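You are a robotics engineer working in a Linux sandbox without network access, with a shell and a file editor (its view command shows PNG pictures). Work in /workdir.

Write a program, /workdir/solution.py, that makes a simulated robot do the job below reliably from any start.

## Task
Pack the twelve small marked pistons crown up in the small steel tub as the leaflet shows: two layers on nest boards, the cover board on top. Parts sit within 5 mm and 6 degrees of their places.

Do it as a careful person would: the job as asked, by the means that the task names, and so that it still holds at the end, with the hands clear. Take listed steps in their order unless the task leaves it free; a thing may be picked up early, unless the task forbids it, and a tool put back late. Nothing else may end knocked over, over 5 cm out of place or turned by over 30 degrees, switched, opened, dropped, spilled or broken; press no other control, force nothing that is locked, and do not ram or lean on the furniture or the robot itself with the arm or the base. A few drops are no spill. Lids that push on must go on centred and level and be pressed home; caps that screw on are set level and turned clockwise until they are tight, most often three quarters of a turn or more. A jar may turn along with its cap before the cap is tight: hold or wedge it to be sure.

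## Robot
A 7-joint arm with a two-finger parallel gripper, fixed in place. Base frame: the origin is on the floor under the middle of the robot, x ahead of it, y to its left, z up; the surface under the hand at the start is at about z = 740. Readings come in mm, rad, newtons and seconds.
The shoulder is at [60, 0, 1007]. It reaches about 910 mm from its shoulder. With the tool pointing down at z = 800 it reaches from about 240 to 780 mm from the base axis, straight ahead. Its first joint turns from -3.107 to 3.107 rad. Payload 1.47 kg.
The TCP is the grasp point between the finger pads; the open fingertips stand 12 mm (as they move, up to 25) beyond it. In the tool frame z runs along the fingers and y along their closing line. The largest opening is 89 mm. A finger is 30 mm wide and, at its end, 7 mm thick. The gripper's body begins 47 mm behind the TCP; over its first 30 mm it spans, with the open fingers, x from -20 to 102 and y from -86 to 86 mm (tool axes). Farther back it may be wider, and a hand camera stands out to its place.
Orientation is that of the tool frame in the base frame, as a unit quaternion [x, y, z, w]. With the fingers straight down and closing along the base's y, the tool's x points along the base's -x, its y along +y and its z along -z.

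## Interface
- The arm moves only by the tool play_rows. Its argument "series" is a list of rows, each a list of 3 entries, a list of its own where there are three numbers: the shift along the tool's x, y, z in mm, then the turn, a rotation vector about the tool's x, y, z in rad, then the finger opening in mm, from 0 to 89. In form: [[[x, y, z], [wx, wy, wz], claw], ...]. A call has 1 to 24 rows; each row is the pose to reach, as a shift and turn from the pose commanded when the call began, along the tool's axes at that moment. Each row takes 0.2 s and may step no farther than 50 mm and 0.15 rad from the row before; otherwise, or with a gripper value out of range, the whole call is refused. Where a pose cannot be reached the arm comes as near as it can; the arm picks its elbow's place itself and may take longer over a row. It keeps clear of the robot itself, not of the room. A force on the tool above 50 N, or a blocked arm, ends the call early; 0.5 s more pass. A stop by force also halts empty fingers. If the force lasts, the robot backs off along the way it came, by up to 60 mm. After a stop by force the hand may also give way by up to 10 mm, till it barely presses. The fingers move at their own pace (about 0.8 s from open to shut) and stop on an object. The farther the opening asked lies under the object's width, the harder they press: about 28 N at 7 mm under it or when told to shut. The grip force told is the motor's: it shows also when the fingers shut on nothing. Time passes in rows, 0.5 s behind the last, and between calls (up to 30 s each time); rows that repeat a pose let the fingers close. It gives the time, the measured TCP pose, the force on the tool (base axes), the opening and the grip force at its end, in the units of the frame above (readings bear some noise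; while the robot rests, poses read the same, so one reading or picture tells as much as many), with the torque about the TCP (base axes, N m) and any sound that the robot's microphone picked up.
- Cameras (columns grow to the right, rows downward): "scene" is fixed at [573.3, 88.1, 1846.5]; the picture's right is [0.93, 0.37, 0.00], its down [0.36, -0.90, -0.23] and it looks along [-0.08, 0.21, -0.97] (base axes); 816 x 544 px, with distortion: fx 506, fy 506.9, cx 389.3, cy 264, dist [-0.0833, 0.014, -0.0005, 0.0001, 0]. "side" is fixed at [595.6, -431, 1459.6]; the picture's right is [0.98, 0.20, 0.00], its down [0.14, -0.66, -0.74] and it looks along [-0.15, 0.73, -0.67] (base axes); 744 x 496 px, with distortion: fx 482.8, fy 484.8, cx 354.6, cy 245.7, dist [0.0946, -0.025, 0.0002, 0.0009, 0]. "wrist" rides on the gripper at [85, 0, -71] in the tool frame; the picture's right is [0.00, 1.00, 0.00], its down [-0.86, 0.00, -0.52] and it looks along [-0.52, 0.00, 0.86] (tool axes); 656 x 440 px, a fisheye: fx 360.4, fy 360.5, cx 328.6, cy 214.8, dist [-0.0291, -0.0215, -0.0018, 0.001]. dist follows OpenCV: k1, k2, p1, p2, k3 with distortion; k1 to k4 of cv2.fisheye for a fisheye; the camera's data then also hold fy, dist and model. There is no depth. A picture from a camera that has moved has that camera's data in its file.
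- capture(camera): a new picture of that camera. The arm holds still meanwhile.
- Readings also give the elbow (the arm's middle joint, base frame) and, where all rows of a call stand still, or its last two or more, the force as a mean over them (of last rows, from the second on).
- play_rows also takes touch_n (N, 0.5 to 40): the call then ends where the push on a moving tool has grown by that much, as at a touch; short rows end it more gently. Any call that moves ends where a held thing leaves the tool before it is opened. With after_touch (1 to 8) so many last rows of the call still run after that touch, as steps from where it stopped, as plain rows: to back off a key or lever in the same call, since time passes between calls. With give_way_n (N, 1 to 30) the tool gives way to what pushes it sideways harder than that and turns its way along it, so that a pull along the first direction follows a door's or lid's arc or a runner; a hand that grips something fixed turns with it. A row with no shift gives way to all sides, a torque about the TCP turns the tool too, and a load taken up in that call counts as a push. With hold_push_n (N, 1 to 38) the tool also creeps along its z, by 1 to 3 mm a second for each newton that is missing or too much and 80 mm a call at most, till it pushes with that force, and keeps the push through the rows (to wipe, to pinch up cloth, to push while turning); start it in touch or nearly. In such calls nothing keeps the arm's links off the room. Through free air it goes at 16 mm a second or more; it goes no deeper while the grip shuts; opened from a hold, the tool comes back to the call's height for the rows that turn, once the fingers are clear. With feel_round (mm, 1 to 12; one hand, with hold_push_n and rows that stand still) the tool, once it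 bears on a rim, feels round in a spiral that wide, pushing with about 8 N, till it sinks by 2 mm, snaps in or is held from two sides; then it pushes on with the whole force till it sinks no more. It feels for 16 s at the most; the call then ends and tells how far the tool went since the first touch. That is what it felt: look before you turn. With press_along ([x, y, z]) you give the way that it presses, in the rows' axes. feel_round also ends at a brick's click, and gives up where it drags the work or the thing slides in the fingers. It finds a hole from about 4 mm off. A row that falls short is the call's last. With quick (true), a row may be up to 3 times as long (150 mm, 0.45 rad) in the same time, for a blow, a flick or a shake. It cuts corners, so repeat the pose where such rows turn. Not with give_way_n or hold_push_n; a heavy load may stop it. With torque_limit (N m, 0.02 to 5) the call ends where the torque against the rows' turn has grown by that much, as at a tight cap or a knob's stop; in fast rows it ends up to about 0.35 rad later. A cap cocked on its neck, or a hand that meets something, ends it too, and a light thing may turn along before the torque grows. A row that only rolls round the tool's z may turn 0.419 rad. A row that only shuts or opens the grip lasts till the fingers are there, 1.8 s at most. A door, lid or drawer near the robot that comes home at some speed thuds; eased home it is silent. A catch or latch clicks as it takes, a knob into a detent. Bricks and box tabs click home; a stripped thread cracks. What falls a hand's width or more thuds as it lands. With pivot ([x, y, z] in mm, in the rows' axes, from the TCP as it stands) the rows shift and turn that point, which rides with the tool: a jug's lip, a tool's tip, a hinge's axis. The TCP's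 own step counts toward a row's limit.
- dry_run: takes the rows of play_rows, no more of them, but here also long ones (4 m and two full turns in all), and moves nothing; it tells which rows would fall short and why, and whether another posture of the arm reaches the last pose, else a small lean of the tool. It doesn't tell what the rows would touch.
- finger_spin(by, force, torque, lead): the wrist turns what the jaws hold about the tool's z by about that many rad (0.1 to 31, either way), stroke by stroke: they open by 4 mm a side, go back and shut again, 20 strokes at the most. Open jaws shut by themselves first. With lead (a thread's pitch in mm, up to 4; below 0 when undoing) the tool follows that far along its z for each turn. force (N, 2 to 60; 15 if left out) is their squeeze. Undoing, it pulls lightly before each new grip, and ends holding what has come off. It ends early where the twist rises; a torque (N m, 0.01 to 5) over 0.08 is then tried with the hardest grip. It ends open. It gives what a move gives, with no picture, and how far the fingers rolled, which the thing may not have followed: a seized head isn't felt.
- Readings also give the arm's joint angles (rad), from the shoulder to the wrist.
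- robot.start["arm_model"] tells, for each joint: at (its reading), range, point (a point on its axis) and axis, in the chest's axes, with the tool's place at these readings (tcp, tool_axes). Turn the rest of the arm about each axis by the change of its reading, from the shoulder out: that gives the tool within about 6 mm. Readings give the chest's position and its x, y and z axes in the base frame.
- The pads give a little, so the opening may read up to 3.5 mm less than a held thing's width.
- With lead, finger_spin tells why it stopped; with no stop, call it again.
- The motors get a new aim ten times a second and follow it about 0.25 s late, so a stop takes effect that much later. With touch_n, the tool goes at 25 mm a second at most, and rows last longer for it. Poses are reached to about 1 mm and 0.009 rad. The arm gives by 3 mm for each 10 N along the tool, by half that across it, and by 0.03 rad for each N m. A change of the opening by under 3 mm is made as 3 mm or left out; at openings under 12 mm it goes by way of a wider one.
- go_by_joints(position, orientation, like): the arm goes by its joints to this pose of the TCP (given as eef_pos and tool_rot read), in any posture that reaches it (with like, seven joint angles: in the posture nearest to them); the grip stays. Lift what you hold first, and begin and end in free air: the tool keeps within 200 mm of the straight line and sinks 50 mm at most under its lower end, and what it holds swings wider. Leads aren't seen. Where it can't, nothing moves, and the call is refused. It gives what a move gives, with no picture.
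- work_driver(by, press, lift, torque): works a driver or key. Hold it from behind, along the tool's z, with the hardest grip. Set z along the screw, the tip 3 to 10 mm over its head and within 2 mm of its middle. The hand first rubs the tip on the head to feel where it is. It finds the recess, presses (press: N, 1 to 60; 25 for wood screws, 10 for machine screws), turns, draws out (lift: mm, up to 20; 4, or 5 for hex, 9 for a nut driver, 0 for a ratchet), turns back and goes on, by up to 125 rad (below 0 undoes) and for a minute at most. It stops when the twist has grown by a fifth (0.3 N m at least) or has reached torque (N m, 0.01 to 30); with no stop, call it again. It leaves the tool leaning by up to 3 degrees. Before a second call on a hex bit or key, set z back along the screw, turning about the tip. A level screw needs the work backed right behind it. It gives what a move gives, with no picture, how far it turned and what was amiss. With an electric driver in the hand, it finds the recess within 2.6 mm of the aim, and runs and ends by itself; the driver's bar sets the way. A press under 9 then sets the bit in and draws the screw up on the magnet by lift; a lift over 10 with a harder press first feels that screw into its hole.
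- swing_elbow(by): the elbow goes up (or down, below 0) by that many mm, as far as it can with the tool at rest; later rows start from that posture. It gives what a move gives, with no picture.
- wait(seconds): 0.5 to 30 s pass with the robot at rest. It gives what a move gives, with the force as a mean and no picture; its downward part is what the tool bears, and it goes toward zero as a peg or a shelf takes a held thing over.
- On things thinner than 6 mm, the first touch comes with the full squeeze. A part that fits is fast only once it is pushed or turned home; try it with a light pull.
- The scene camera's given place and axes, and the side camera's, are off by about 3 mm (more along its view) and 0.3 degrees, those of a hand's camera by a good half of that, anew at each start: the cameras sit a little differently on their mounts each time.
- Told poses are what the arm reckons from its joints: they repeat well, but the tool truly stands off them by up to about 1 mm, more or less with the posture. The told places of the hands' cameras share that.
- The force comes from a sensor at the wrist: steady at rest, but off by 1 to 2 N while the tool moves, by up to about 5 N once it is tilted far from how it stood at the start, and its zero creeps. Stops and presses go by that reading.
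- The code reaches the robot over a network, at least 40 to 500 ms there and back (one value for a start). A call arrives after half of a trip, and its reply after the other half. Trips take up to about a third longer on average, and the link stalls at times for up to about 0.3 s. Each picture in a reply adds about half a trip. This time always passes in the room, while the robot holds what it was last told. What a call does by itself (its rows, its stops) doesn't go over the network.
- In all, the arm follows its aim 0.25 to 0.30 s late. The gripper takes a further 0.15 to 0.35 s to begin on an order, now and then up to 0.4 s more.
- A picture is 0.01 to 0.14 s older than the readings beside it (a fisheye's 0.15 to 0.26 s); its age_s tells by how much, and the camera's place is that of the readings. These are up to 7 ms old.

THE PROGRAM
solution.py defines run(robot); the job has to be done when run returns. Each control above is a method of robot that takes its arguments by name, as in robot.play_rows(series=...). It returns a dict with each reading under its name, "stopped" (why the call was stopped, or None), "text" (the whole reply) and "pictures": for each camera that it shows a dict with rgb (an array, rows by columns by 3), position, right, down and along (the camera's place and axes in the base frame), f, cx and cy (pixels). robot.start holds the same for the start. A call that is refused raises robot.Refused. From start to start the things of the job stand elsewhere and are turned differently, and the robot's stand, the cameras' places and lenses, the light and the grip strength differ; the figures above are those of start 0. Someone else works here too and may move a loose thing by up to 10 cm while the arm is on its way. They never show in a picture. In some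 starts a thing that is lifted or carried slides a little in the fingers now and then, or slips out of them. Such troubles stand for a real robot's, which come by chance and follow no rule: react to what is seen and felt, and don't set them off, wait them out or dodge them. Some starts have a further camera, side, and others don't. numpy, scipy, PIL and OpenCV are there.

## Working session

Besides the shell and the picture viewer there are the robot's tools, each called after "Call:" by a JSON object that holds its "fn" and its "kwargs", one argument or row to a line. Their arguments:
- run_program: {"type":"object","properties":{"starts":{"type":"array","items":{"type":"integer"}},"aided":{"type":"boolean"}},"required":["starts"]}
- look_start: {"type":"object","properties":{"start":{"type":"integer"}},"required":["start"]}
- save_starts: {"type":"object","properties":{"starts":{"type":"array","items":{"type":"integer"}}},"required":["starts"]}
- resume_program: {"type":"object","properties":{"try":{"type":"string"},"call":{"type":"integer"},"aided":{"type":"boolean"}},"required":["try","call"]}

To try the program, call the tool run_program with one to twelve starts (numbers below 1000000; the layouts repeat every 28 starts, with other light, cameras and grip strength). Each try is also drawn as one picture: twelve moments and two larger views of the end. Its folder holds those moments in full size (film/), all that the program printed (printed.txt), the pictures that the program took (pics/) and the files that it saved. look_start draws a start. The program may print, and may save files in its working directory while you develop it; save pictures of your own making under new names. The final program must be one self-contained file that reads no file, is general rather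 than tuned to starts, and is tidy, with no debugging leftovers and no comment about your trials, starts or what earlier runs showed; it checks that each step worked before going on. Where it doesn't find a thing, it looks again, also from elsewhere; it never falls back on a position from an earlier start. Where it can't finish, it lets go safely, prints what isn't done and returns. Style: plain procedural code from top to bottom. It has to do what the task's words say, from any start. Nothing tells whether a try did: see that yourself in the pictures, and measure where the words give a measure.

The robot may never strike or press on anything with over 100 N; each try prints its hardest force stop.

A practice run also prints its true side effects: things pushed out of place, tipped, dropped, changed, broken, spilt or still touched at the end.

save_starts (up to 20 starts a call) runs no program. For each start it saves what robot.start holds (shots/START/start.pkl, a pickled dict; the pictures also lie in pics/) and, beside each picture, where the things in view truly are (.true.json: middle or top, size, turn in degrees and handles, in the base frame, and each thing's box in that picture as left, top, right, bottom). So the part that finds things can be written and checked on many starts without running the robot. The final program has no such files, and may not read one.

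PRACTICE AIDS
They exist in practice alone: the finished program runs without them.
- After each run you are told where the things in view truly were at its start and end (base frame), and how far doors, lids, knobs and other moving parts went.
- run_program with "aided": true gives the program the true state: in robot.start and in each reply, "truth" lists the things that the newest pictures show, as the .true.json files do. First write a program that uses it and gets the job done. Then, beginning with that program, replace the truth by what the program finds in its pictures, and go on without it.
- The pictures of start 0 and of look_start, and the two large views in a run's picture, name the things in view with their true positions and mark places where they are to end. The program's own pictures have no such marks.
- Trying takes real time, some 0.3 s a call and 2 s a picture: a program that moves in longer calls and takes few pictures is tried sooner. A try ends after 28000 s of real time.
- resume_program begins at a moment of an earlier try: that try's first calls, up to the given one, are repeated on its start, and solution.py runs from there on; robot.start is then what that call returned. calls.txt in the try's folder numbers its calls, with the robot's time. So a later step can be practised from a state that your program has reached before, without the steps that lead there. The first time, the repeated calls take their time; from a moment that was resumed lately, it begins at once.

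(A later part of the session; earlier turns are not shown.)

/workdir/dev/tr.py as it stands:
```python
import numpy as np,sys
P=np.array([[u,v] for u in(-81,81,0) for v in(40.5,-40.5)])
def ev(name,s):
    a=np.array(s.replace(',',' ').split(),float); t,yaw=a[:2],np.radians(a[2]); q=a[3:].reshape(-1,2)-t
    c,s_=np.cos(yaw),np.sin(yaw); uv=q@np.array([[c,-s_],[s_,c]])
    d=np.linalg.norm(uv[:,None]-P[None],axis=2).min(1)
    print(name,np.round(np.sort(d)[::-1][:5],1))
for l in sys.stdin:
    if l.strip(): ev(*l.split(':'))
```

```bash
cd /workdir && cat dev/lg.sh; for s in 77 84; do echo == $s; sh dev/lg.sh 029_start$s | cut -c1-220 | grep -n -i -B3 -A6 "trouble"; done
```

```text
sed 's/stopped in row 2: it sank and bears again, or is held from two sides;/SANK/; s/the commanded pose is now the measured one//; s/a move was stopped: stopped in//' runs/$1/log.txt | grep -v '^    \[' | cut -c1-170
== 77
1-tub 0.73 0.75 3 loose boards and uuuuddduuuud in 5 views
2-nest: lean 0 width 6.0 share 1.00
3-
4:Trouble: 83.7  row 6: the held thing left the tool; 
5-retrieve 0.99 [721.7 215.9 753. ] [-0.01  0.01  1.  ]
6-tub 0.86 0.92 3 loose boards and uudduuuududu in 5 views
7-nest: lean 0 width 6.0 share 1.00
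8-  in hand 0.77 [-0.6 -1.2 -0.5] [-0.2  0.1  0.1]
9-  dip -0.014 -0.014 0.3
10-  in hand 0.81 [ 0.1 -0.1 -0.2] [-0.3  0.  -0. ]
--
16-  take fallen lean 36 opening 60
17-pocket 0 lean 24 tw 38  hand 0.90 [ 0.6 -0.1 -0. ] -0.3   hand 0.75 [ 0.1  0.1 -0.1] -0.0 pocket 0.88 [0.  1.2] 
18-pocket 1 lean 32 tw 128  hand 0.76 [ 0.7 -0.3 -1.6] 1.5   hand 0.67 [-0.7 -0.1  0.3] 2.2 pocket 0.93 [-0.7  0.2] 
19:Trouble: 386.3 the arm fell short of a pose
20-tub 0.83 0.97 2 loose boards and uuuuddduuud in 5 views
21-pocket 1 lean 32 tw 128  hand 0.77 [ 2.1  0.2 -2.6] 0.8   hand 0.69 [-0.9  0.   0.1] 2.8 pocket 1.00 [-0.3  0.1] left [ 0.4 -0.1  5.6] FEEL [ 3.   1.5 -0.8] 
22-pocket 2 lean 32 tw -38  hand 0.82 [ 1.5  0.4 -0.9] -0.1   hand 0.74 [ 0.1 -0.   0.1] -0.1 pocket 1.00 [0.2 0.3] 
23-pocket 3 lean 32 tw -128  hand 0.78 [-1.1  1.1 -0.2] 2.0   hand 0.78 [-0.1  0.1  0.2] 0.3 pocket 0.97 [-0.1  0.3] 
24-pocket 4 lean 0 tw -0  hand 0.84 [0.  0.  0.1] 0.6   hand 0.84 [ 0.2 -0.   0.1] -0.1 pocket 1.00 [0.7 1.4] 
25-pocket 5 lean 0 tw 0  hand 0.89 [0.2 1.5 0.1] 0.7   hand 0.68 [-0.1  0.  -0.1] 0.0 pocket 0.97 [0.3 0.1] 
== 84
6-  left 1.2 miss 1.3
7-nest: share 0.98 miss 2.1 [1.  0.6 1.7]
8-pocket 0 lean 24 tw 33  hand 0.82 [ 0.4 -0.2 -1.1] -0.7 
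9:Trouble: 121.6  row 7: the held thing left the tool; 
10-tub 0.83 0.95 fallen? [455. 700. 766.] [458. 695. 767.] [-0.84 -0.55  0.02] 0.98
11-2 loose boards and uuuuddududuf in 5 views
12-pocket 0 lean 24 tw 33  hand 0.80 [ 0.1  0.3 -1.6] -0.1   hand 0.80 [0.1 0.  0.2] -0.3 pocket 0.95 [ 0.  -0.3] 
13-pocket 1 lean 24 tw 121  hand 0.84 [ 0.3  0.3 -0.7] -0.0   hand 0.78 [0.1 0.  0.2] -0.2 pocket 0.93 [-0.6 -0.7] 
14-pocket 2 lean 32 tw -45  hand 0.79 [ 0.7 -0.6 -1.2] -0.2   hand 0.75 [-1.8 -0.  -4.9] -1.7 pocket 0.97 [-0.3  0.4] 
15-pocket 3 lean 24 tw -135  hand 0.79 [0.7 0.2 0.5] 0.9   hand 0.67 [-0.5  0.1 -1.4] -1.4 pocket 0.97 [-0.1 -0.5] 
--
37-examine [456. 694. 769.] [-0.84 -0.55  0.  ] 0.97
38-  take fallen lean 24 opening 66
39-
40:Trouble: 956.1  row 6: the held thing left the tool; 
41-tub 0.83 0.95 fallen? [407. 676. 766.] [411. 670. 766.] [-0.88 -0.47  0.02] 0.94
42-1 loose boards and f in 5 views
43-prepare fallen [411. 670.] [254. 589.] True -65
44-examine [409. 670. 766.] [-0.91 -0.4   0.  ] 0.95
45-  take fallen lean 12 opening 66
46-prepare fallen [254. 589.] [254. 589.] True -65
--
57-  dip -0.129 -0.052 11.3
58-  in hand 0.88 [-2.2  3.5  2.2] [-2.3  1.1 -1.3]
59-
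60:Trouble: 1219.1 the arm fell short of a pose
61-retrieve 1.00 [348.1 297.4 745.3] [-0.   -0.01  1.  ]
62-tub 0.84 1.00 1 loose boards and  in 5 views
63-layer worst 2.5 (1.6-0.2j) -0.13
64-cover: lean -8 width 6.0 share 1.00
65-  in hand 1.00 [-0.   0.3 -0.4] [ 0.2 -0.   0.1]
66-  dip 0.091 -0.045 0.4
```

```bash
cd /workdir && python3 dev/tr.py <<'E'
77:511 448 -45 485 535 600 418 543 478 542 478 484 537 599 418 485 419 483 421 428 478 425 479 540 362 541 360
78:592 432 -47 504 464 679 402 563 406 619 344 567 520 679 399 618 345 564 404 566 522 506 463 624 459 623 461
79:647 357 -45 620 445 679 386 678 271 679 270 562 386 735 329 736 327 678 385 621 444 620 328 619 326 561 384
80:610 407 -42 645 323 639 436 575 493 699 383 523 433 644 324 524 432 583 378 578 494 584 377 638 438 698 383
81:626 400 -47 653 314 656 430 598 374 653 313 540 433 713 367 711 369 597 373 602 488 600 488 657 429 541 433
82:666 327 -54 699 353 651 419 633 305 681 238 585 369 746 285 585 371 632 303 650 419 680 236 699 352 746 286
83:550 454 48 573 544 637 490 580 430 635 487 527 367 574 544 521 483 583 427 466 422 465 420 521 483 525 367
84:539 464 -52 508 438 622 423 574 489 557 372 509 439 458 503 557 374 574 488 523 552 523 553 622 424 458 504
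85:589 397 -43 677 373 618 430 561 369 618 312 501 426 675 370 621 313 559 368 558 484 557 485 617 427 501 424
86:598 334 56 565 355 677 378 520 288 680 378 588 243 610 425 609 423 633 310 519 289 632 310 565 356 586 243
87:506 430 -43 596 404 537 461 477 516 535 461 474 517 595 405 480 401 478 399 420 457 420 455 538 342 538 344
88:570 451 -127 587 543 490 410 539 475 489 410 586 543 554 361 603 428 538 475 652 493 652 493 603 427 555 362
E
for s in 77 78 79 80 81 82 83 84 85 86 87 88; do echo == $s; sh dev/lg.sh 029_start$s | cut -c1-200 | grep -B2 "Trouble" | grep -v '^--' ; done
```

```text
77 [3.6 3.5 3.4 3.2 2.9]
78 [3.2 3.2 2.7 2.5 2.5]
79 [3.5 3.4 3.4 2.9 2.7]
80 [2.9 2.6 2.2 1.9 1.9]
81 [2.5 2.4 2.3 2.  2. ]
82 [2.9 2.7 2.4 2.2 1.9]
83 [4.  3.1 2.9 2.9 2.7]
84 [3.2 3.2 3.1 2.4 2.1]
85 [3.7 3.6 3.2 2.6 2.5]
86 [3.2 2.1 2.  1.7 1.7]
87 [3.7 3.2 3.2 2.9 2.2]
88 [3.  3.  1.9 1.9 1.5]
== 77
nest: lean 0 width 6.0 share 1.00

Trouble: 83.7  row 6: the held thing left the tool; 
pocket 0 lean 24 tw 38  hand 0.90 [ 0.6 -0.1 -0. ] -0.3   hand 0.75 [ 0.1  0.1 -0.1] -0.0 pocket 0.88 [0.  1.2] 
pocket 1 lean 32 tw 128  hand 0.76 [ 0.7 -0.3 -1.6] 1.5   hand 0.67 [-0.7 -0.1  0.3] 2.2 pocket 0.93 [-0.7  0.2] 
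Trouble: 386.3 the arm fell short of a pose
== 78
pocket 0 lean 24 tw 43  hand 0.79 [-0.1  0.2 -1.8] -0.1   hand 0.74 [-0.3 -0.1 -5.7] -1.8 pocket 0.95 [0.1 0.8] 
pocket 1 lean -16 tw -47
Trouble: 168.9 the piston cannot be made out in the hand
== 79
pocket 3 lean -16 tw 66  hand 0.71 [-0.1 -0.3  0.8] 1.2   hand 0.61 [ 0.2 -0.2  0.4] 0.4 pocket 0.95 [-0.5 -0.5] 
pocket 4 lean 5 tw -1
Trouble: 282.4 the fingers shut to 40.1 mm instead of 52.0 mm
== 80
pocket 3 lean -16 tw 64  hand 0.76 [ 0.6  0.3 -3.5] -1.7   hand 0.73 [ 0.4 -0.   0.1] -0.2 pocket 1.00 [ 1.2 -0.9] 
pocket 4 lean 5 tw -4  hand 0.85 [ 0.1 -0.5  0.1] 0.5   hand 0.83 [-0.1  0.  -0.2] 0.0 pocket 0.97 [ 1.9 -1.9] left [-0.4 -0.2  5. ] FEEL [2.  1.4 4.8] 
Trouble: 299.5 the piston did not go into its pocket
prepare down [335. 396.] [352. 406.] True -90

Trouble: 603.7  row 16: the held thing left the tool; 
== 81
nest: lean 8 width 6.0 share 1.00

Trouble: 86.8 the fingers shut to 0.0 mm instead of 6.0 mm
== 82
pocket 0 lean 32 tw 48  hand 0.92 [ 0.8  1.2 -2.3] 0.9   hand 0.87 [-0.5 -0.2 -0.6] 1.2 pocket 1.00 [ 0.3 -0.4] 
pocket 1 lean -16 tw -42
Trouble: 193.5 the fingers shut to 40.3 mm instead of 52.0 mm
prepare down [765.  23.] [ 773. -103.] False 8

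Trouble: 545.9 a piston is not where it was
== 83
pocket 0 lean 24 tw 137  hand 0.78 [ 0.2 -0.4 -0.3] 0.6   hand 0.78 [0.1 0.  0.2] 0.0 pocket 1.00 [-0.3 -0.4] 
pocket 1 lean 24 tw -125  hand 0.81 [-0.1 -0.7 -0.6] 0.2   hand 0.74 [0.5 0.  0.8] 1.1 pocket 0.95 [-0.7 -1.2] left [0.1 0.9 8.8] FEEL [-0.3 -3.   7.2] 
Trouble: 186.0 the piston did not go into its pocket
prepare down [580.  29.] [563. 131.] True 45

Trouble: 805.1  row 5: the held thing left the tool; 
prepare down [571.  39.] [548. 107.] True 65
pocket 4 lean 0 tw -73  hand 0.87 [  1.   -0.6 -15.8] 0.1 
Trouble: 909.5 the piston has slid in the fingers
== 84
nest: share 0.98 miss 2.1 [1.  0.6 1.7]
pocket 0 lean 24 tw 33  hand 0.82 [ 0.4 -0.2 -1.1] -0.7 
Trouble: 121.6  row 7: the held thing left the tool; 
  take fallen lean 24 opening 66

Trouble: 956.1  row 6: the held thing left the tool; 
  in hand 0.88 [-2.2  3.5  2.2] [-2.3  1.1 -1.3]

Trouble: 1219.1 the arm fell short of a pose
== 85
prepare down [100. 503.] [176. 486.] True 90
pocket 3 lean 0 tw -28
Trouble: 712.0 the fingers shut to 40.5 mm instead of 52.0 mm
== 86
pocket 0 lean -16 tw -21  hand 0.77 [-1.5 -0.4 -0.1] 0.9   hand 0.66 [-0. -0. -0.] 0.0 pocket 1.00 [0.  0.3] 
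pocket 1 lean 32 tw -104
Trouble: 150.4  row 5: the held thing left the tool; 
nest: share 0.99 miss 2.5 [-2.3  0.6 -0.5]
pocket 0 lean 0 tw -21  hand 0.84 [ -0.8  -0.1 -16. ] 0.6 
Trouble: 431.1 the piston has slid in the fingers
pocket 0 lean 0 tw -21  hand 0.90 [ 0.8 -0.3  0.6] 0.6   hand 0.78 [ 0.   0.  -0.1] -0.1 pocket 1.00 [-0.8 -0.2] 
pocket 1 lean 0 tw -14
Trouble: 515.3  row 6: the held thing left the tool; 
== 87
nest: lean 8 width 30.0 share 0.99

Trouble: 77.6 the fingers shut to 18.0 mm instead of 30.0 mm
== 88
nest: lean 8 width 6.0 share 1.00

Trouble: 65.8 the fingers shut to 0.0 mm instead of 6.0 mm
prepare down [665.  96.] [670. 109.] True 90
pocket 5 lean 0 tw -82  hand 0.82 [-0.2 -0.2 -0.3] 0.5   hand 0.84 [-0.1  0.   0.1] 0.2 pocket 1.00 [ 0.1 -0.4] left [0.2 0.7 5.7] FEEL [-2.3 -6.4  5.3] 
Trouble: 890.9 the piston did not go into its pocket
```

View /workdir/runs/029_start84/film.png

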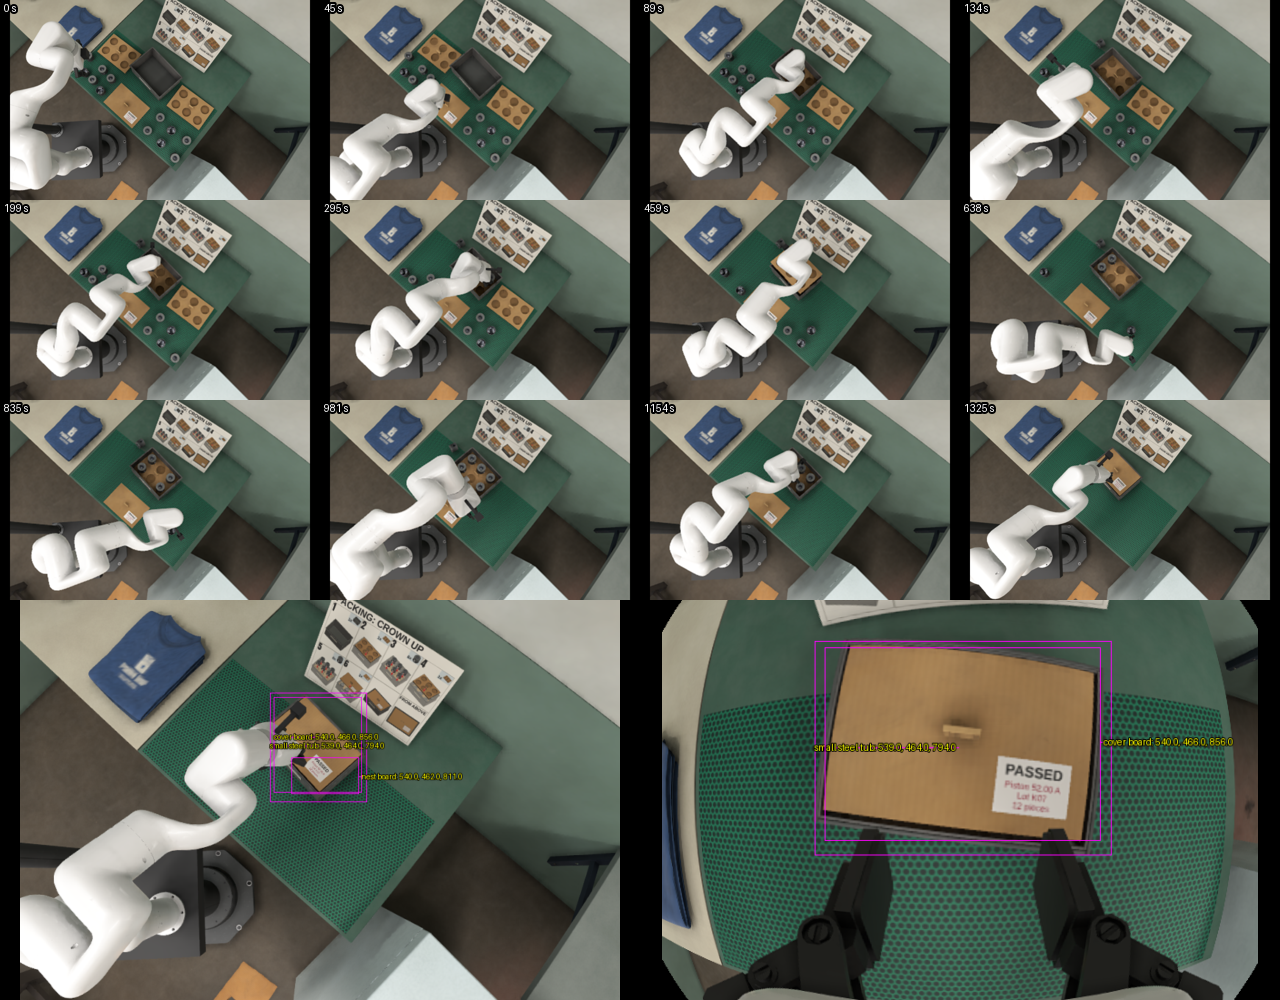

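```bash
cd /workdir && sh dev/lg.sh 029_start84 | tail -22; grep -n "" runs/029_start84/trace.txt | awk -F: '$1>535 && $1<565' | cut -c1-260
```

```text
layer worst 2.5 (1.6-0.4j) -0.12
cover: lean -8 width 6.0 share 1.00
  in hand 0.70 [ 1.2 -3.7 -8.1] [0.9 1.5 1.4]
  dip -0.324 -0.142 5.6
  in hand 0.71 [-2.8  2.7  2.4] [-0.2  4.3  3.1]
  dip 0.116 -0.127 12.6
  in hand 0.93 [-0.8 -5.7  1.3] [ 3.4  1.3 -1.5]
  dip -0.129 -0.052 11.3
  in hand 0.88 [-2.2  3.5  2.2] [-2.3  1.1 -1.3]

Trouble: 1219.1 the arm fell short of a pose
retrieve 1.00 [348.1 297.4 745.3] [-0.   -0.01  1.  ]
tub 0.84 1.00 1 loose boards and  in 5 views
layer worst 2.5 (1.6-0.2j) -0.13
cover: lean -8 width 6.0 share 1.00
  in hand 1.00 [-0.   0.3 -0.4] [ 0.2 -0.   0.1]
  dip 0.091 -0.045 0.4
  in hand 1.00 [-0.  -0.   0.1] [-0.   0.  -0.1]
  dip -0.006 -0.008 -0.9
  in hand 1.00 [0.  0.2 0.1] [ 0.1 -0.   0.1]
  left -0.1 miss 0.6
cover: share 1.00 miss 2.0 [-0.9  1.9  0.4]
536:536 play let_go>lift_clear>glide t1235.2 [345.1, 302.3, 960.1] h85 l-16 w13.0 F[0.3, -0.2, 0.3] e[117.0, -12.0, 1299.0] n6 miss[0.9, 0.7, 0.1]
537:537 go_b take_stock>go_home>go_elbow_up t1237.8 [498.4, 349.0, 1140.8] h-0 l31 w13.0 F[0.3, -0.5, 0.1] e[74.0, 11.0, 1304.0]
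538:538 play take_stock>retrieve_board>look_down>travel>glide t1240.2 [311.2, 261.5, 1114.1] h0 l31 w13.0 F[0.4, -0.3, 0.1] e[-73.0, -120.0, 1244.0] n8 miss[-0.4, -1.1, -1.3]
539:539 capt take_stock>retrieve_board>look_down>look
540:540 play take_stock>retrieve_board>look_down>travel>glide t1242.3 [374.4, 312.7, 1115.4] h0 l31 w13.0 F[0.2, -0.2, 0.5] e[-17.0, -64.0, 1287.0] n4 miss[1.3, 0.5, 0.0]
541:541 capt take_stock>retrieve_board>look_down>look
542:542 play take_stock>retrieve_board>look_down>travel>glide t1244.9 [469.5, 397.7, 1115.4] h0 l31 w13.0 F[0.3, -0.4, -0.1] e[80.0, 21.0, 1303.0] n6 miss[-0.8, -0.0, 0.0]
543:543 capt take_stock>retrieve_board>look_down>look
544:544 play take_stock>survey>look_down>travel>glide t1250.7 [369.2, 379.1, 1144.4] h78 l31 w13.0 F[0.2, -0.2, 0.1] e[105.0, 33.0, 1299.0] n15 miss[0.3, 0.3, -1.0]
545:545 capt take_stock>survey>look_down>look
546:546 play take_stock>survey>look_down>travel>glide t1254.8 [333.7, 512.3, 1145.5] h0 l31 w13.0 F[0.2, -0.5, 0.2] e[75.0, 35.0, 1302.0] n14 miss[-1.0, 0.4, 0.1]
547:547 capt take_stock>survey>look_down>look
548:548 play take_stock>survey>look_down>travel>glide t1258.2 [527.6, 359.8, 1144.9] h-0 l31 w13.0 F[0.0, -0.5, 0.3] e[97.0, 29.0, 1301.0] n9 miss[0.2, -1.7, -0.5]
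549:549 capt take_stock>survey>look_down>look
550:550 play take_stock>survey>look_down>travel>glide t1261.4 [654.1, 144.6, 1145.1] h0 l31 w13.0 F[0.0, -0.4, 0.2] e[127.0, 19.0, 1296.0] n9 miss[0.5, 0.4, -0.3]
551:551 capt take_stock>survey>look_down>look
552:552 play take_stock>survey>look_down>travel>glide t1265.6 [522.1, 211.2, 1145.0] h-79 l31 w13.0 F[0.1, -0.1, 0.2] e[120.0, 47.0, 1295.0] n14 miss[-0.9, 0.5, -0.4]
553:553 capt take_stock>survey>look_down>look
554:554 play inspect_tub>look_into_tub>look_down>travel>glide t1274.9 [478.2, 403.7, 1036.0] h-0 l31 w56.9 F[0.4, -0.4, 0.7] e[96.0, 35.0, 1300.0] n17 miss[0.3, -0.6, 0.6]
555:555 capt inspect_tub>look_into_tub>look_down>look
556:556 play pack_board>look_down>travel>glide t1278.7 [314.0, 260.1, 955.4] h-0 l31 w25.6 F[-0.1, -0.4, 0.1] e[-54.0, -102.0, 1262.0] n8 miss[-0.6, 0.4, 0.0]
557:557 capt pack_board>look_down>look
558:558 play pack_board>take>come_down>glide t1283.9 [347.4, 299.0, 904.7] h86 l-8 w25.6 F[-0.3, -0.2, 0.3] e[82.0, 16.0, 1303.0] n15 miss[1.1, 0.3, -0.1]
559:559 play pack_board>take>come_down>glide t1288.0 [346.2, 298.4, 824.0] h86 l-8 w25.6 F[0.3, -0.4, 0.0] e[104.0, 58.0, 1296.0] n3 miss[-0.1, -0.3, -0.1]
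560:560 play pack_board>take>feel_down t1290.9 [346.5, 298.8, 774.4] h86 l-8 w25.6 F[0.3, -0.7, 0.9] e[119.0, 92.0, 1284.0] n10 miss[0.2, 0.1, 0.3]
561:561 play pack_board>take>grasp>set_fingers t1292.5 [346.2, 298.7, 774.1] h86 l-8 w6.1 F[-0.2, -0.4, 0.5] e[119.0, 92.0, 1284.0] n1 miss[-0.3, -0.1, -0.3]
562:562 play pack_board>travel>glide t1296.4 [538.2, 466.9, 930.9] h83 l-8 w6.1 F[0.2, -0.4, -0.2] e[214.0, 195.0, 1172.0] n15 miss[-0.2, 0.2, -1.5]
563:563 capt pack_board>enter_tub>measure_board_in_hand>look
564:564 play pack_board>enter_tub>come_down>glide t1298.1 [538.6, 466.7, 933.5] h84 l-8 w6.1 F[-0.1, -0.3, -0.2] e[214.0, 193.0, 1173.0] n2 miss[0.1, 0.1, 1.2]
```

```bash
cd /workdir && cat dev/p7.py | head -75; grep -n -E "^ *3[78][0-9]\.[0-9]| 3[78][0-9]\.[0-9] " runs/029_start77/trace.txt | cut -c1-260 | head -20
```

```text
def dbg(*a, **k):
    with open('log.txt', 'a') as f:
        print(*a, **k, file=f)


STATE = None
DROPS = None


class Traced:
    def __init__(self, robot):
        self.robot, self.start, self.Refused, self.n = robot, robot.start, robot.Refused, 0
        self.rng = np.random.default_rng(int(abs(robot.start['eef_pos'][0]) * 10))
        self.drops = 0

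    def __getattr__(self, name):
        def call(**k):
            import sys
            who = []
            f = sys._getframe(1)
            while f and f.f_code.co_name not in ('run', 'next_step'):
                who.append(f.f_code.co_name)
                f = f.f_back
            who = [w for w in who[::-1] if w not in ('play', 'stepper')]
            before = arm.get('tool')
            drop = DROPS and name == 'play_rows' and arm.get('load') and DROPS(self, who, k)
            if drop:
                self.drops += 1
                rows = k['series'][:drop]
                k = dict(series=rows[:22] + [[rows[:22][-1][0], rows[:22][-1][1], min(arm['width'] + 6, 89)]])
            try:
                r = getattr(self.robot, name)(**k)
            except self.Refused as e:
                open('trace.txt', 'a').write(f'REFUSED {who} {e} {k.get("series", [0])[:1]}\n')
                raise
            self.n += 1
            line = f'{self.n} {name[:4]} {">".join(who)}'
            if 'eef_pos' in r:
                T = frame(r['eef_pos'], Rotation.from_quat(r['tool_rot']).as_matrix())
                line += f' t{r["time"]:.1f} {r["eef_pos"]} h{np.degrees(twist(T)):.0f} l{np.degrees(lean_of(T)):.0f} w{r["gripper_width"]} F{r["force"]} e{np.round(r["elbow"]).tolist()}'
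                if name == 'play_rows':
                    row = k['series'][-1]
                    goal = before @ frame(row[0], turn(row[1]))
                    line += f' n{len(k["series"])} miss{np.round((T - goal)[:3, 3], 1).tolist()}'
                extra = [x for x in r['text'].split('\n') if ':' not in x[:42] or x.startswith(('stopped', 'sound', 'heard', 'row'))]
                line += f' {extra}' if extra else ''
            if drop:
                dbg('\nDROP', who, drop, r['eef_pos'])
                r = dict(r, stopped='test drop', gripper_width=arm['width'] - 8)
            open('trace.txt', 'a').write(line + '\n')
            return r
        return call


_run, _next_step, _begin = run, next_step, begin


def next_step(robot):
    import pickle
    pickle.dump((world, arm), open(f'state_{robot.n}.pkl', 'wb'))
    return _next_step(robot)


def begin(robot):
    if STATE is None:
        return _begin(robot)
    import pickle, base64, zlib
    w, a = pickle.loads(zlib.decompress(base64.b64decode(STATE)))
    world.update(w)
    arm.update(a)
    note(robot.start)


def run(robot):
    _run(Traced(robot))
```

```bash
cd /workdir && sed -n 503,535p runs/029_start84/trace.txt | cut -c1-230; echo; awk '/t3[678][0-9]\./' runs/029_start77/trace.txt | cut -c1-330
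```

```text
503 play pack_board>take>grasp>set_fingers t1177.6 [341.4, 298.1, 774.8] h88 l-8 w6.1 F[-0.3, -0.4, 0.5] e[87.0, 115.0, 1280.0] n1 miss[0.2, 0.1, 0.1]
504 play pack_board>travel>glide t1181.6 [537.5, 465.8, 932.7] h83 l-8 w6.1 F[0.2, -0.7, -0.2] e[186.0, 220.0, 1164.0] n15 miss[-0.5, -0.8, -0.1]
505 capt pack_board>enter_tub>measure_board_in_hand>look
506 play pack_board>enter_tub>come_down>glide t1183.3 [539.4, 472.2, 941.0] h82 l-10 w6.1 F[0.3, -0.1, -0.2] e[207.0, 223.0, 1138.0] n2 miss[-0.5, 0.6, 0.8]
507 play pack_board>enter_tub>come_down>glide t1186.0 [540.6, 471.8, 896.0] h82 l-10 w6.1 F[0.2, -1.0, 1.1] e[195.0, 228.0, 1142.0] n2 miss[0.7, 0.2, 0.8]
508 wait pack_board>enter_tub t1187.3 [540.6, 471.7, 896.0] h82 l-10 w6.1 F[-0.3, -0.3, 1.1] e[195.0, 228.0, 1142.0]
509 play pack_board>enter_tub>glide t1188.7 [541.0, 471.2, 890.5] h81 l-9 w6.5 F[0.1, -2.6, 7.0] e[195.0, 228.0, 1142.0] n3 miss[1.1, -0.4, 4.3]
510 wait pack_board>enter_tub t1190.0 [541.1, 471.3, 890.5] h81 l-9 w6.5 F[0.6, -2.3, 6.7] e[195.0, 228.0, 1142.0]
511 play pack_board>enter_tub>glide t1191.1 [540.0, 471.6, 895.2] h81 l-10 w6.5 F[0.3, -1.0, -0.5] e[196.0, 229.0, 1140.0] n1 miss[-1.0, 0.4, -5.3]
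512 capt pack_board>enter_tub>measure_board_in_hand>look
513 play pack_board>enter_tub>come_down>glide t1193.6 [539.6, 468.6, 938.5] h78 l-14 w6.5 F[0.4, -0.2, -0.4] e[199.0, 226.0, 1141.0] n4 miss[0.2, -0.8, 1.0]
514 play pack_board>enter_tub>come_down>glide t1196.3 [540.5, 469.6, 896.8] h78 l-13 w6.5 F[0.5, -1.9, 6.1] e[191.0, 234.0, 1135.0] n2 miss[1.1, 0.2, 4.3]
515 wait pack_board>enter_tub t1197.6 [540.5, 469.9, 896.6] h78 l-13 w6.5 F[0.7, -1.3, 5.9] e[191.0, 234.0, 1135.0]
516 play pack_board>enter_tub>glide t1199.0 [540.8, 469.7, 893.6] h79 l-14 w6.5 F[-1.3, -4.5, 18.7] e[189.0, 236.0, 1135.0] n3 miss[1.4, 0.3, 10.1]
517 wait pack_board>enter_tub t1200.5 [540.9, 469.9, 893.5] h79 l-14 w6.5 F[-0.9, -4.1, 18.5] e[189.0, 236.0, 1135.0]
518 play pack_board>enter_tub>glide t1201.6 [540.6, 469.8, 893.7] h79 l-14 w6.5 F[3.4, -0.7, 6.1] e[189.0, 236.0, 1135.0] n1 miss[-0.2, 0.1, -9.9]
519 capt pack_board>enter_tub>measure_board_in_hand>look
520 play pack_board>enter_tub>come_down>glide t1203.8 [544.1, 476.1, 938.8] h80 l-16 w6.5 F[-0.1, -0.4, 0.0] e[212.0, 229.0, 1120.0] n4 miss[-1.8, 0.6, -5.0]
521 play pack_board>enter_tub>come_down>glide t1206.6 [546.3, 476.5, 893.5] h80 l-14 w6.5 F[0.8, -2.2, 3.8] e[212.0, 233.0, 1112.0] n2 miss[0.4, 1.0, 2.9]
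522 wait pack_board>enter_tub t1207.8 [546.4, 476.6, 893.5] h80 l-15 w6.5 F[1.0, -1.8, 3.6] e[212.0, 233.0, 1112.0]
523 play pack_board>enter_tub>glide t1209.3 [546.9, 476.7, 891.2] h80 l-15 w6.5 F[-1.7, -3.2, 15.1] e[217.0, 234.0, 1104.0] n3 miss[1.0, 1.2, 9.6]
524 wait pack_board>enter_tub t1210.5 [547.0, 476.8, 891.2] h80 l-15 w6.5 F[-1.0, -2.9, 14.9] e[217.0, 234.0, 1104.0]
525 play pack_board>enter_tub>glide t1211.6 [546.3, 475.7, 891.3] h80 l-15 w6.5 F[1.2, 0.5, 3.2] e[219.0, 233.0, 1101.0] n1 miss[-0.6, -1.0, -9.9]
526 capt pack_board>enter_tub>measure_board_in_hand>look
527 play pack_board>enter_tub>come_down>glide t1213.8 [543.8, 470.7, 931.8] h81 l-17 w6.5 F[0.3, -0.3, 0.1] e[215.0, 230.0, 1116.0] n4 miss[-0.6, -0.1, -2.6]
528 play pack_board>enter_tub>come_down>glide t1216.4 [545.1, 471.1, 893.4] h81 l-16 w6.5 F[-0.1, -0.8, 6.9] e[196.0, 238.0, 1122.0] n2 miss[0.7, 0.3, 4.8]
529 wait pack_board>enter_tub t1217.6 [545.2, 471.1, 893.4] h82 l-16 w6.5 F[-0.2, -0.7, 6.6] e[196.0, 238.0, 1123.0]
530 play pack_board>enter_tub>glide t1219.1 [545.4, 471.3, 893.2] h82 l-16 w6.5 F[-3.5, -5.7, 23.4] e[196.0, 238.0, 1123.0] n3 miss[1.0, 0.5, 13.6]
531 play let_go>put_back>travel>glide t1222.3 [342.5, 302.2, 921.5] h85 l-16 w6.1 F[0.6, -0.3, -0.2] e[105.0, 15.0, 1301.0] n11 miss[-1.9, 0.5, -13.3]
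532 play let_go>put_back>come_down>glide t1223.5 [344.5, 301.8, 935.4] h86 l-16 w6.1 F[0.3, -0.6, -0.4] e[111.0, -0.0, 1300.0] n2 miss[0.1, 0.1, 0.6]
533 play let_go>put_back>come_down>glide t1228.8 [344.3, 300.7, 825.1] h86 l-16 w6.1 F[0.0, -0.3, 0.4] e[66.0, 99.0, 1287.0] n4 miss[-0.1, -1.0, -1.0]
534 play let_go>put_back>set_down>feel_down t1231.7 [345.2, 302.5, 785.6] h86 l-15 w6.1 F[0.1, -0.3, 1.2] e[63.0, 135.0, 1272.0] n9 miss[0.8, 0.8, 4.5] ["stopped in row 9: the force on the tool changed by as much as was asked; the
535 play let_go>lift_clear>set_fingers t1233.1 [344.2, 301.6, 785.7] h85 l-16 w13.0 F[0.4, -0.1, 0.2] e[62.0, 136.0, 1272.0] n1 miss[-1.0, -0.9, 0.1]

130 play pack_piston>carry_low>glide t379.5 [272.4, 381.2, 852.3] h118 l32 w51.6 F[0.9, -0.6, -1.0] e[279.0, -3.0, 1209.0] n15 miss[2.9, 1.5, 0.1]
132 play pack_piston>aim_at_pocket>travel>glide t383.6 [504.4, 423.3, 935.6] h139 l14 w51.6 F[0.4, -0.6, -1.0] e[306.0, 22.0, 1173.0] n11 miss[-0.2, 0.7, -0.4]
134 play pack_piston>come_down>glide t386.3 [487.3, 434.6, 935.0] h136 l19 w51.6 F[0.4, -0.8, -0.8] e[336.0, 30.0, 1113.0] n5 miss[53.8, -38.1, 7.4] ['out of reach, approached as far as the arm can: row 2 (row 2: joint 1 at its end (1 is at the shoulder); short by 23.0 mm and 0.105 rad)']
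```

```bash
cd /workdir && cat dev/show.py; ls runs/029_start84/pics | tail -40 | head -30
```

```text
import sys
exec(open('dev/h.py').read())
def pics(run):
    ts=[float(l.split()[1]) for l in open(f'runs/{run}/calls.txt') if 'capture' in l]
    fs=sorted(wr(run),key=lambda f:int(os.path.basename(f).split('_')[0]))[1:]
    return ts,fs
def pic(run,t,k=0):
    ts,fs=pics(run); i=max([j for j in range(len(ts)) if ts[j]<=t],default=0)+k
    return fs[i],ts[i]
if __name__=='__main__':
    ims=[]
    args=sys.argv[1:]
    n=2
    if args[0].startswith('-'): n=int(args[0][1:]); args=args[1:]
    for a in args:
        run,t,ks=a.split(':')
        for k in ks.split(','):
            f,tt=pic(run,float(t),int(k))
            im=gam(geo.loadpic(f)['rgb'],.7).copy()
            cv2.putText(im,run[4:]+f' {tt:.0f}s '+os.path.basename(f)[:3],(5,15),0,.55,(255,255,0),2)
            ims.append(im)
    o=tile(ims,n)
    if o.shape[1]>1400: o=cv2.resize(o,None,fx=1400/o.shape[1],fy=1400/o.shape[1],interpolation=cv2.INTER_AREA)
    save('v/a.png',o)
552_wrist.json
552_wrist.png
554_wrist.json
554_wrist.png
560_wrist.json
560_wrist.png
567_wrist.json
567_wrist.png
574_wrist.json
574_wrist.png
581_wrist.json
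581_wrist.png
595_wrist.json
595_wrist.png
597_wrist.json
597_wrist.png
599_wrist.json
599_wrist.png
601_wrist.json
601_wrist.png
603_wrist.json
603_wrist.png
605_wrist.json
605_wrist.png
607_wrist.json
607_wrist.png
609_wrist.json
609_wrist.png
611_wrist.json
611_wrist.png
```

```bash
cd /workdir && python3 dev/show.py -2 029_start84:1182.5:0,1,2,3
```

```text
(no output)
```

View /workdir/v/a.png

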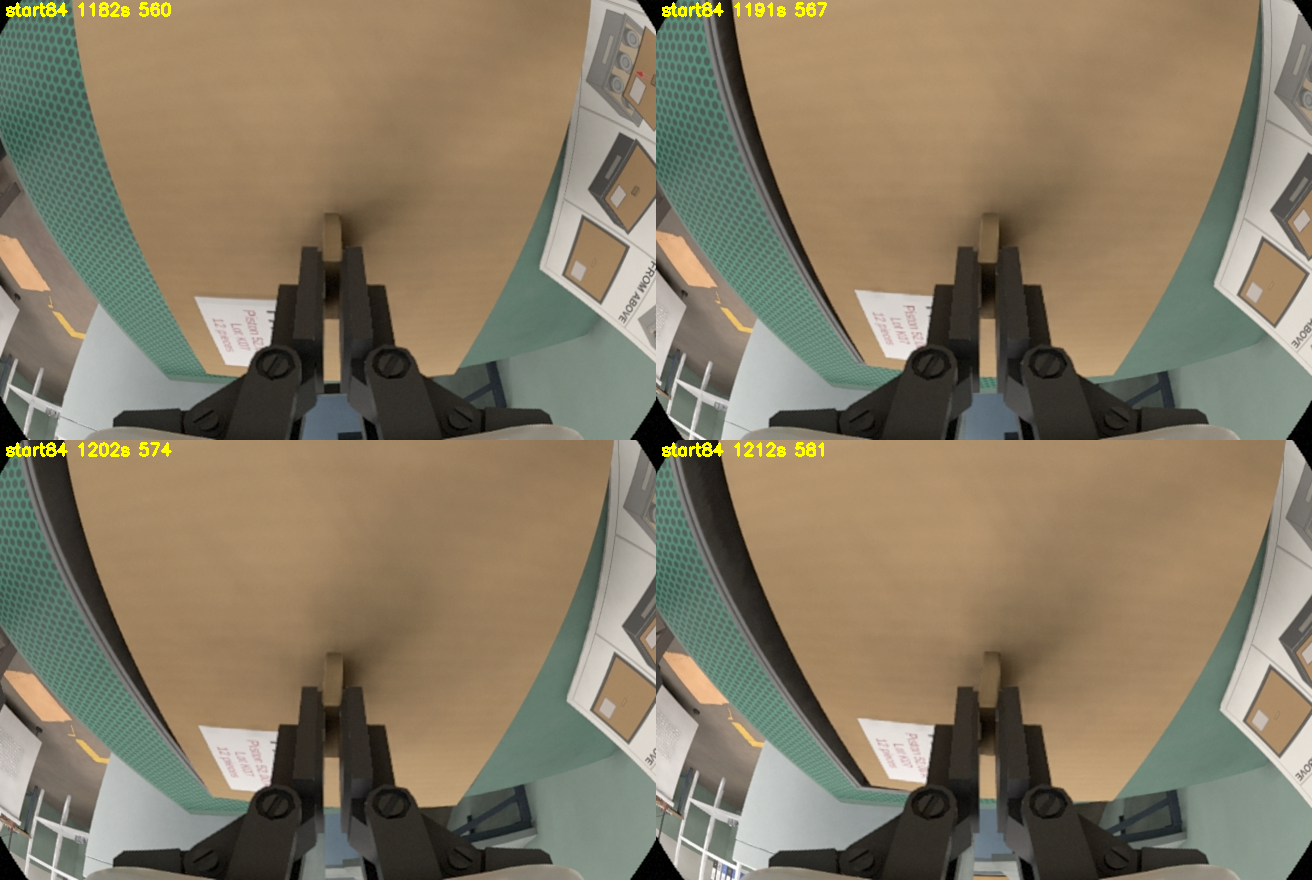

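```bash
cd /workdir && cat dev/p3.py; cat dev/h.py
```

```text
# ---------------------------------------------------------------- measuring things by their edges

def circle(radius, z, count, centre=(0.0, 0.0)):
    """An outline: rows of point, tangent and outward direction."""
    a = np.linspace(0, 2 * np.pi, count, endpoint=False)
    out = np.stack([np.cos(a), np.sin(a), np.zeros(count)], -1)
    return np.hstack([out * radius + [*centre, z], np.cross(UP, out), out])


def straight(a, b, out, spacing):
    points = np.linspace(a, b, int(np.linalg.norm(b - a) / spacing))
    return np.hstack([points, np.tile([*unit(b - a), *out], (len(points), 1))])


def rectangle(half, z):
    sides = []
    for out in np.array([[1.0, 0, 0], [0, 1.0, 0], [-1.0, 0, 0], [0, -1.0, 0]]):
        middle, along = out * [*half, 0] + z * UP, np.cross(UP, out) * [*(half - 7), 0]
        sides.append(straight(middle - along, middle + along, out, 8.0))
    return np.vstack(sides)


def eye(view, T):
    return carry(inverse(T), view['pose'][:3, 3])


def facing(view, T, line):
    """For each point of an outline, the cosine between its outward direction and the way to the camera."""
    return (line[:, 6:] * unit(eye(view, T) - line[:, :3])).sum(1)


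def find_edges(view, T, line, kind, span):
    """Looks across an outline for its edge. Gives the model points, their pixels as found and the normals."""
    key, sign, spread = EDGE_KINDS[kind]
    pixels, ahead, outside = (project(view, carry(T, line[:, :3] + by)) for by in (0, line[:, 3:6], line[:, 6:]))
    tangent = ahead - pixels
    normal = unit(tangent[:, ::-1] * [-1, 1])
    normal *= np.where((normal * (outside - pixels)).sum(1, keepdims=True) < 0, -1, 1)
    steps = np.arange(-2 * span - 6, 2 * span + 7) / 2
    across = pixels[:, None] + steps[:, None] * normal[:, None]
    strips = np.array([sample(view[key], across + k * tangent[:, None]) for k in np.linspace(-spread, spread, 7)])
    profile = strips.max(0) if key == 'chroma' else strips.mean(0)
    if kind == 'face':
        paler = profile[:, -6:].min(1) > 1.15 * profile[:, :6].max(1)
        profile[paler & (sample(view['colour'], across[:, -3:]).max(1) < 0.3)] *= -1
    kernel = np.arange(-5, 6) / 2
    kernel = (kernel ** 2 - 1 if kind == 'groove' else kernel) * np.exp(-kernel ** 2 / 2)
    kernel = sign * (kernel - kernel.mean()) / np.abs(kernel).sum()
    response, steps = cv2.filter2D(profile, -1, kernel[None])[:, 5:-5], steps[5:-5]
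    best = (response * (1 - 0.5 * (steps / (span + 1)) ** 2)).argmax(1).clip(1, len(steps) - 2)
    before, peak, after = (response[np.arange(len(line)), best + k] for k in (-1, 0, 1))
    offset = steps[best] + np.clip((before - after) / np.minimum(before - 2 * peak + after, -1e-6) / 4, -0.5, 0.5)
    visible = sample(view['seen'], pixels[:, None])[:, 0] > 0.9
    level = sample(view['light'], across).mean(1)
    good = visible & (peak > 0.4 + 0.012 * level) & (np.abs(offset) < span)
    return line[good, :3], (pixels + offset[:, None] * normal)[good], normal[good], visible.sum()


def gather(view, T, outlines, span):
    found = [find_edges(view, T, line, kind, span) for line, kind in outlines(view, T) if len(line)]
    found.append((np.zeros((0, 3)), np.zeros((0, 2)), np.zeros((0, 2)), 0))
    return [np.vstack([f[k] for f in found]) for k in range(3)] + [sum(f[3] for f in found)]


def misfit(view, T, edges):
    return ((project(view, carry(T, edges[0])) - edges[1]) * edges[2]).sum(1)


def nudge(T, change):
    """The pose shifted and turned along its own axes."""
    return T @ frame(change[:3], turn(change[3:]))


def solve(misses, sigma, width, so_far):
    """The change that best explains the misses (in pixels); outliers are dropped and sigma holds each part back."""
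    sigma = np.asarray(sigma, float)
    first = misses(np.zeros(len(sigma)))
    slope = np.column_stack([(misses(row * 1e-4) - first) / 1e-4 for row in np.diag(sigma)])
    x = np.zeros(len(sigma))
    for scale in width * np.array([4.0, 2.0, 1.5, 1.0, 1.0, 1.0]):
        weight = np.clip(1 - ((first + slope @ x) / scale) ** 2, 0, 1) ** 2
        x = -np.linalg.solve(slope.T @ (slope * weight[:, None]) + np.eye(len(x)),
                             slope.T @ (weight * first) + so_far / sigma)
    return x * sigma, first + slope @ x


def refine(views, T, outlines, sigma, spans=(7, 4, 2, 2)):
    """Fits a pose to the edges in the views. Also gives the share of the visible outline that agrees with it."""
    total, share = np.zeros(6), 0.0
    for span in spans:
        edges = [gather(view, T, outlines, span) for view in views]
        if sum(len(e[0]) for e in edges) < 12:
            return T, 0.0
        change, left = solve(lambda c: np.hstack([misfit(v, nudge(T, c), e) for v, e in zip(views, edges)]),
                             sigma, 0.75 * span, total)
        T, total = nudge(T, change), total + change
        share = (np.abs(left) < 1.2).sum() / sum(e[3] for e in edges)
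    return T, share


def tub_outlines(view, T):
    line = rectangle(TUB_OUTSIDE, -3.0)
    return [(line[facing(view, T, line) < 0.03], 'rim')]


def cover_outlines(view, T):
    line = rectangle(BOARD, 0.0)
    return [(line[facing(view, T, line) < 0.1], 'wood')]


def pocket_outlines(pockets):
    return lambda *_: [(circle(POCKET_RADIUS, 0.0, 40, centre), 'hollow') for centre in pockets]


def nest_outlines(view, T):
    return cover_outlines(view, T) + pocket_outlines(POCKETS)()


def silhouette(view, T):
    """The outline of a piston against what lies behind it. Its frame sits in its middle, z towards the crown."""
    x, y, z = eye(view, T)
    lines = []
    for end in (1, -1):
        line = circle(RADIUS, end * (HEIGHT / 2 - 0.5), 72)
        line = line[facing(view, T, line) * (end * z - HEIGHT / 2) < 0]
        line[:, 8] = end
        lines.append(line)
    if np.hypot(x, y) > RADIUS + 5:
        for a in np.arctan2(y, x) + np.array([1, -1]) * np.arccos(RADIUS / np.hypot(x, y)):
            out = np.array([np.cos(a), np.sin(a), 0.0])
            lines.append(straight(RADIUS * out - 20 * UP, RADIUS * out + 20 * UP, out, 3.0))
    return [(np.vstack(lines), 'outline')]


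def crown_outlines(*_):
    return [(circle(BOWL_RADIUS, HEIGHT / 2, 32), 'hollow'), (circle(RADIUS - 0.4, HEIGHT / 2, 60), 'face')]


def skirt_outlines(*_):
    return [(circle(RADIUS + 0.1, HEIGHT / 2, 60), 'face')]


def upright_outlines(view, T):
    grooves = np.vstack([circle(RADIUS, HEIGHT / 2 - depth, 72) for depth in GROOVES])
    return crown_outlines() + silhouette(view, T) + [(grooves[facing(view, T, grooves) > 0.25], 'groove')]


END_OUTLINES = {'up': crown_outlines, 'down': skirt_outlines}
BOARD_OUTLINES = {'nest': nest_outlines, 'cover': cover_outlines}


def fit_mount(views, cover):
    """Finds how the wrist camera really sits from views of the cover that differ only by a roll of the wrist."""
    total = np.zeros(12)
    sigma = [3.0, 3.0, 4.0, 0.005, 0.005, 0.005, 20.0, 20.0, 0.1, 0.003, 0.003, 0.1]
    for span in (10, 6, 3, 2, 2):
        def posed(view, change):
            return dict(view, pose=nudge(view['pose'], (total + change)[:6]))

        edges = [gather(posed(view, 0), nudge(cover, total[6:]), cover_outlines, span) for view in views]
        change, left = solve(lambda c: np.hstack([misfit(posed(v, c), nudge(cover, (total + c)[6:]), e)
                                                  for v, e in zip(views, edges)]), sigma, 0.75 * span, total)
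        total += change
    return nudge(np.eye(4), total[:6]), (np.abs(left) < 1.0).sum() / max(sum(e[3] for e in edges), 100)
import sys,glob,json,pickle,os,time
sys.path.insert(0,'/workdir/dev')
src=''.join(open(f).read()+'\n\n' for f in sorted(glob.glob('/workdir/dev/p[1-6].py')))
exec(compile(src,'sol','exec'))
import geo
dbg=print
save=geo.save
arm['mount']=np.eye(4)
CAMAX=Rotation.from_matrix(np.column_stack([[0,1,0],[-0.857,0,-0.515],[-0.515,0,0.857]])).as_matrix()
def load(path,opening=89):
    c=geo.loadpic(path)
    if 'wrist' not in path: return prepare(c)
    return prepare_wrist(c,opening)
arm['camera']=frame(CAMERA,CAMAX)
def gam(im,g=.6): return (255*(np.clip(im,0,255)/255.)**g).astype(np.uint8)
def orth(v,T,half,step,key='rgb'): return sample(v[key],project(v,grid(T,half,step)))[::-1]
def wr(run): return sorted(glob.glob(f'/workdir/runs/{run}/pics/*wrist.png'))
S9=(1,2,4,7,8,10,12,14,15,18,26,27)
def tile(ims,n):
    h=max(i.shape[0] for i in ims); w=max(i.shape[1] for i in ims)
    ims=[np.pad(i if i.ndim==3 else np.dstack([i]*3),((0,h-i.shape[0]),(0,w-i.shape[1]),(0,0))) for i in ims]
    while len(ims)%n: ims.append(np.zeros_like(ims[0]))
    return np.vstack([np.hstack(ims[i:i+n]) for i in range(0,len(ims),n)]).astype(np.uint8)
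def draw(v,T,outl,span=2,k=2,o=None,g=.6):
    if o is None: o=cv2.resize(gam(v['rgb'],g),None,fx=k,fy=k,interpolation=cv2.INTER_CUBIC)
    e=gather(v,T,outl,span); m=misfit(v,T,e)
    for line,kind in outl(v,T):
        for q in project(v,carry(T,line[:,:3])): cv2.circle(o,tuple(((q+.5)*k).astype(int)),1,(0,0,255),-1)
    for q,x in zip(e[1],m): cv2.circle(o,tuple(((q+.5)*k).astype(int)),1,(0,255,0) if abs(x)<1 else (255,0,0),-1)
    return o
def ps(T): return f"({T[0,3]:.1f},{T[1,3]:.1f},{T[2,3]:.1f} yaw {np.degrees(yaw_of(T)):.1f} tilt {np.degrees(np.arccos(min(1,abs(T[2,2])))):.1f})"
```

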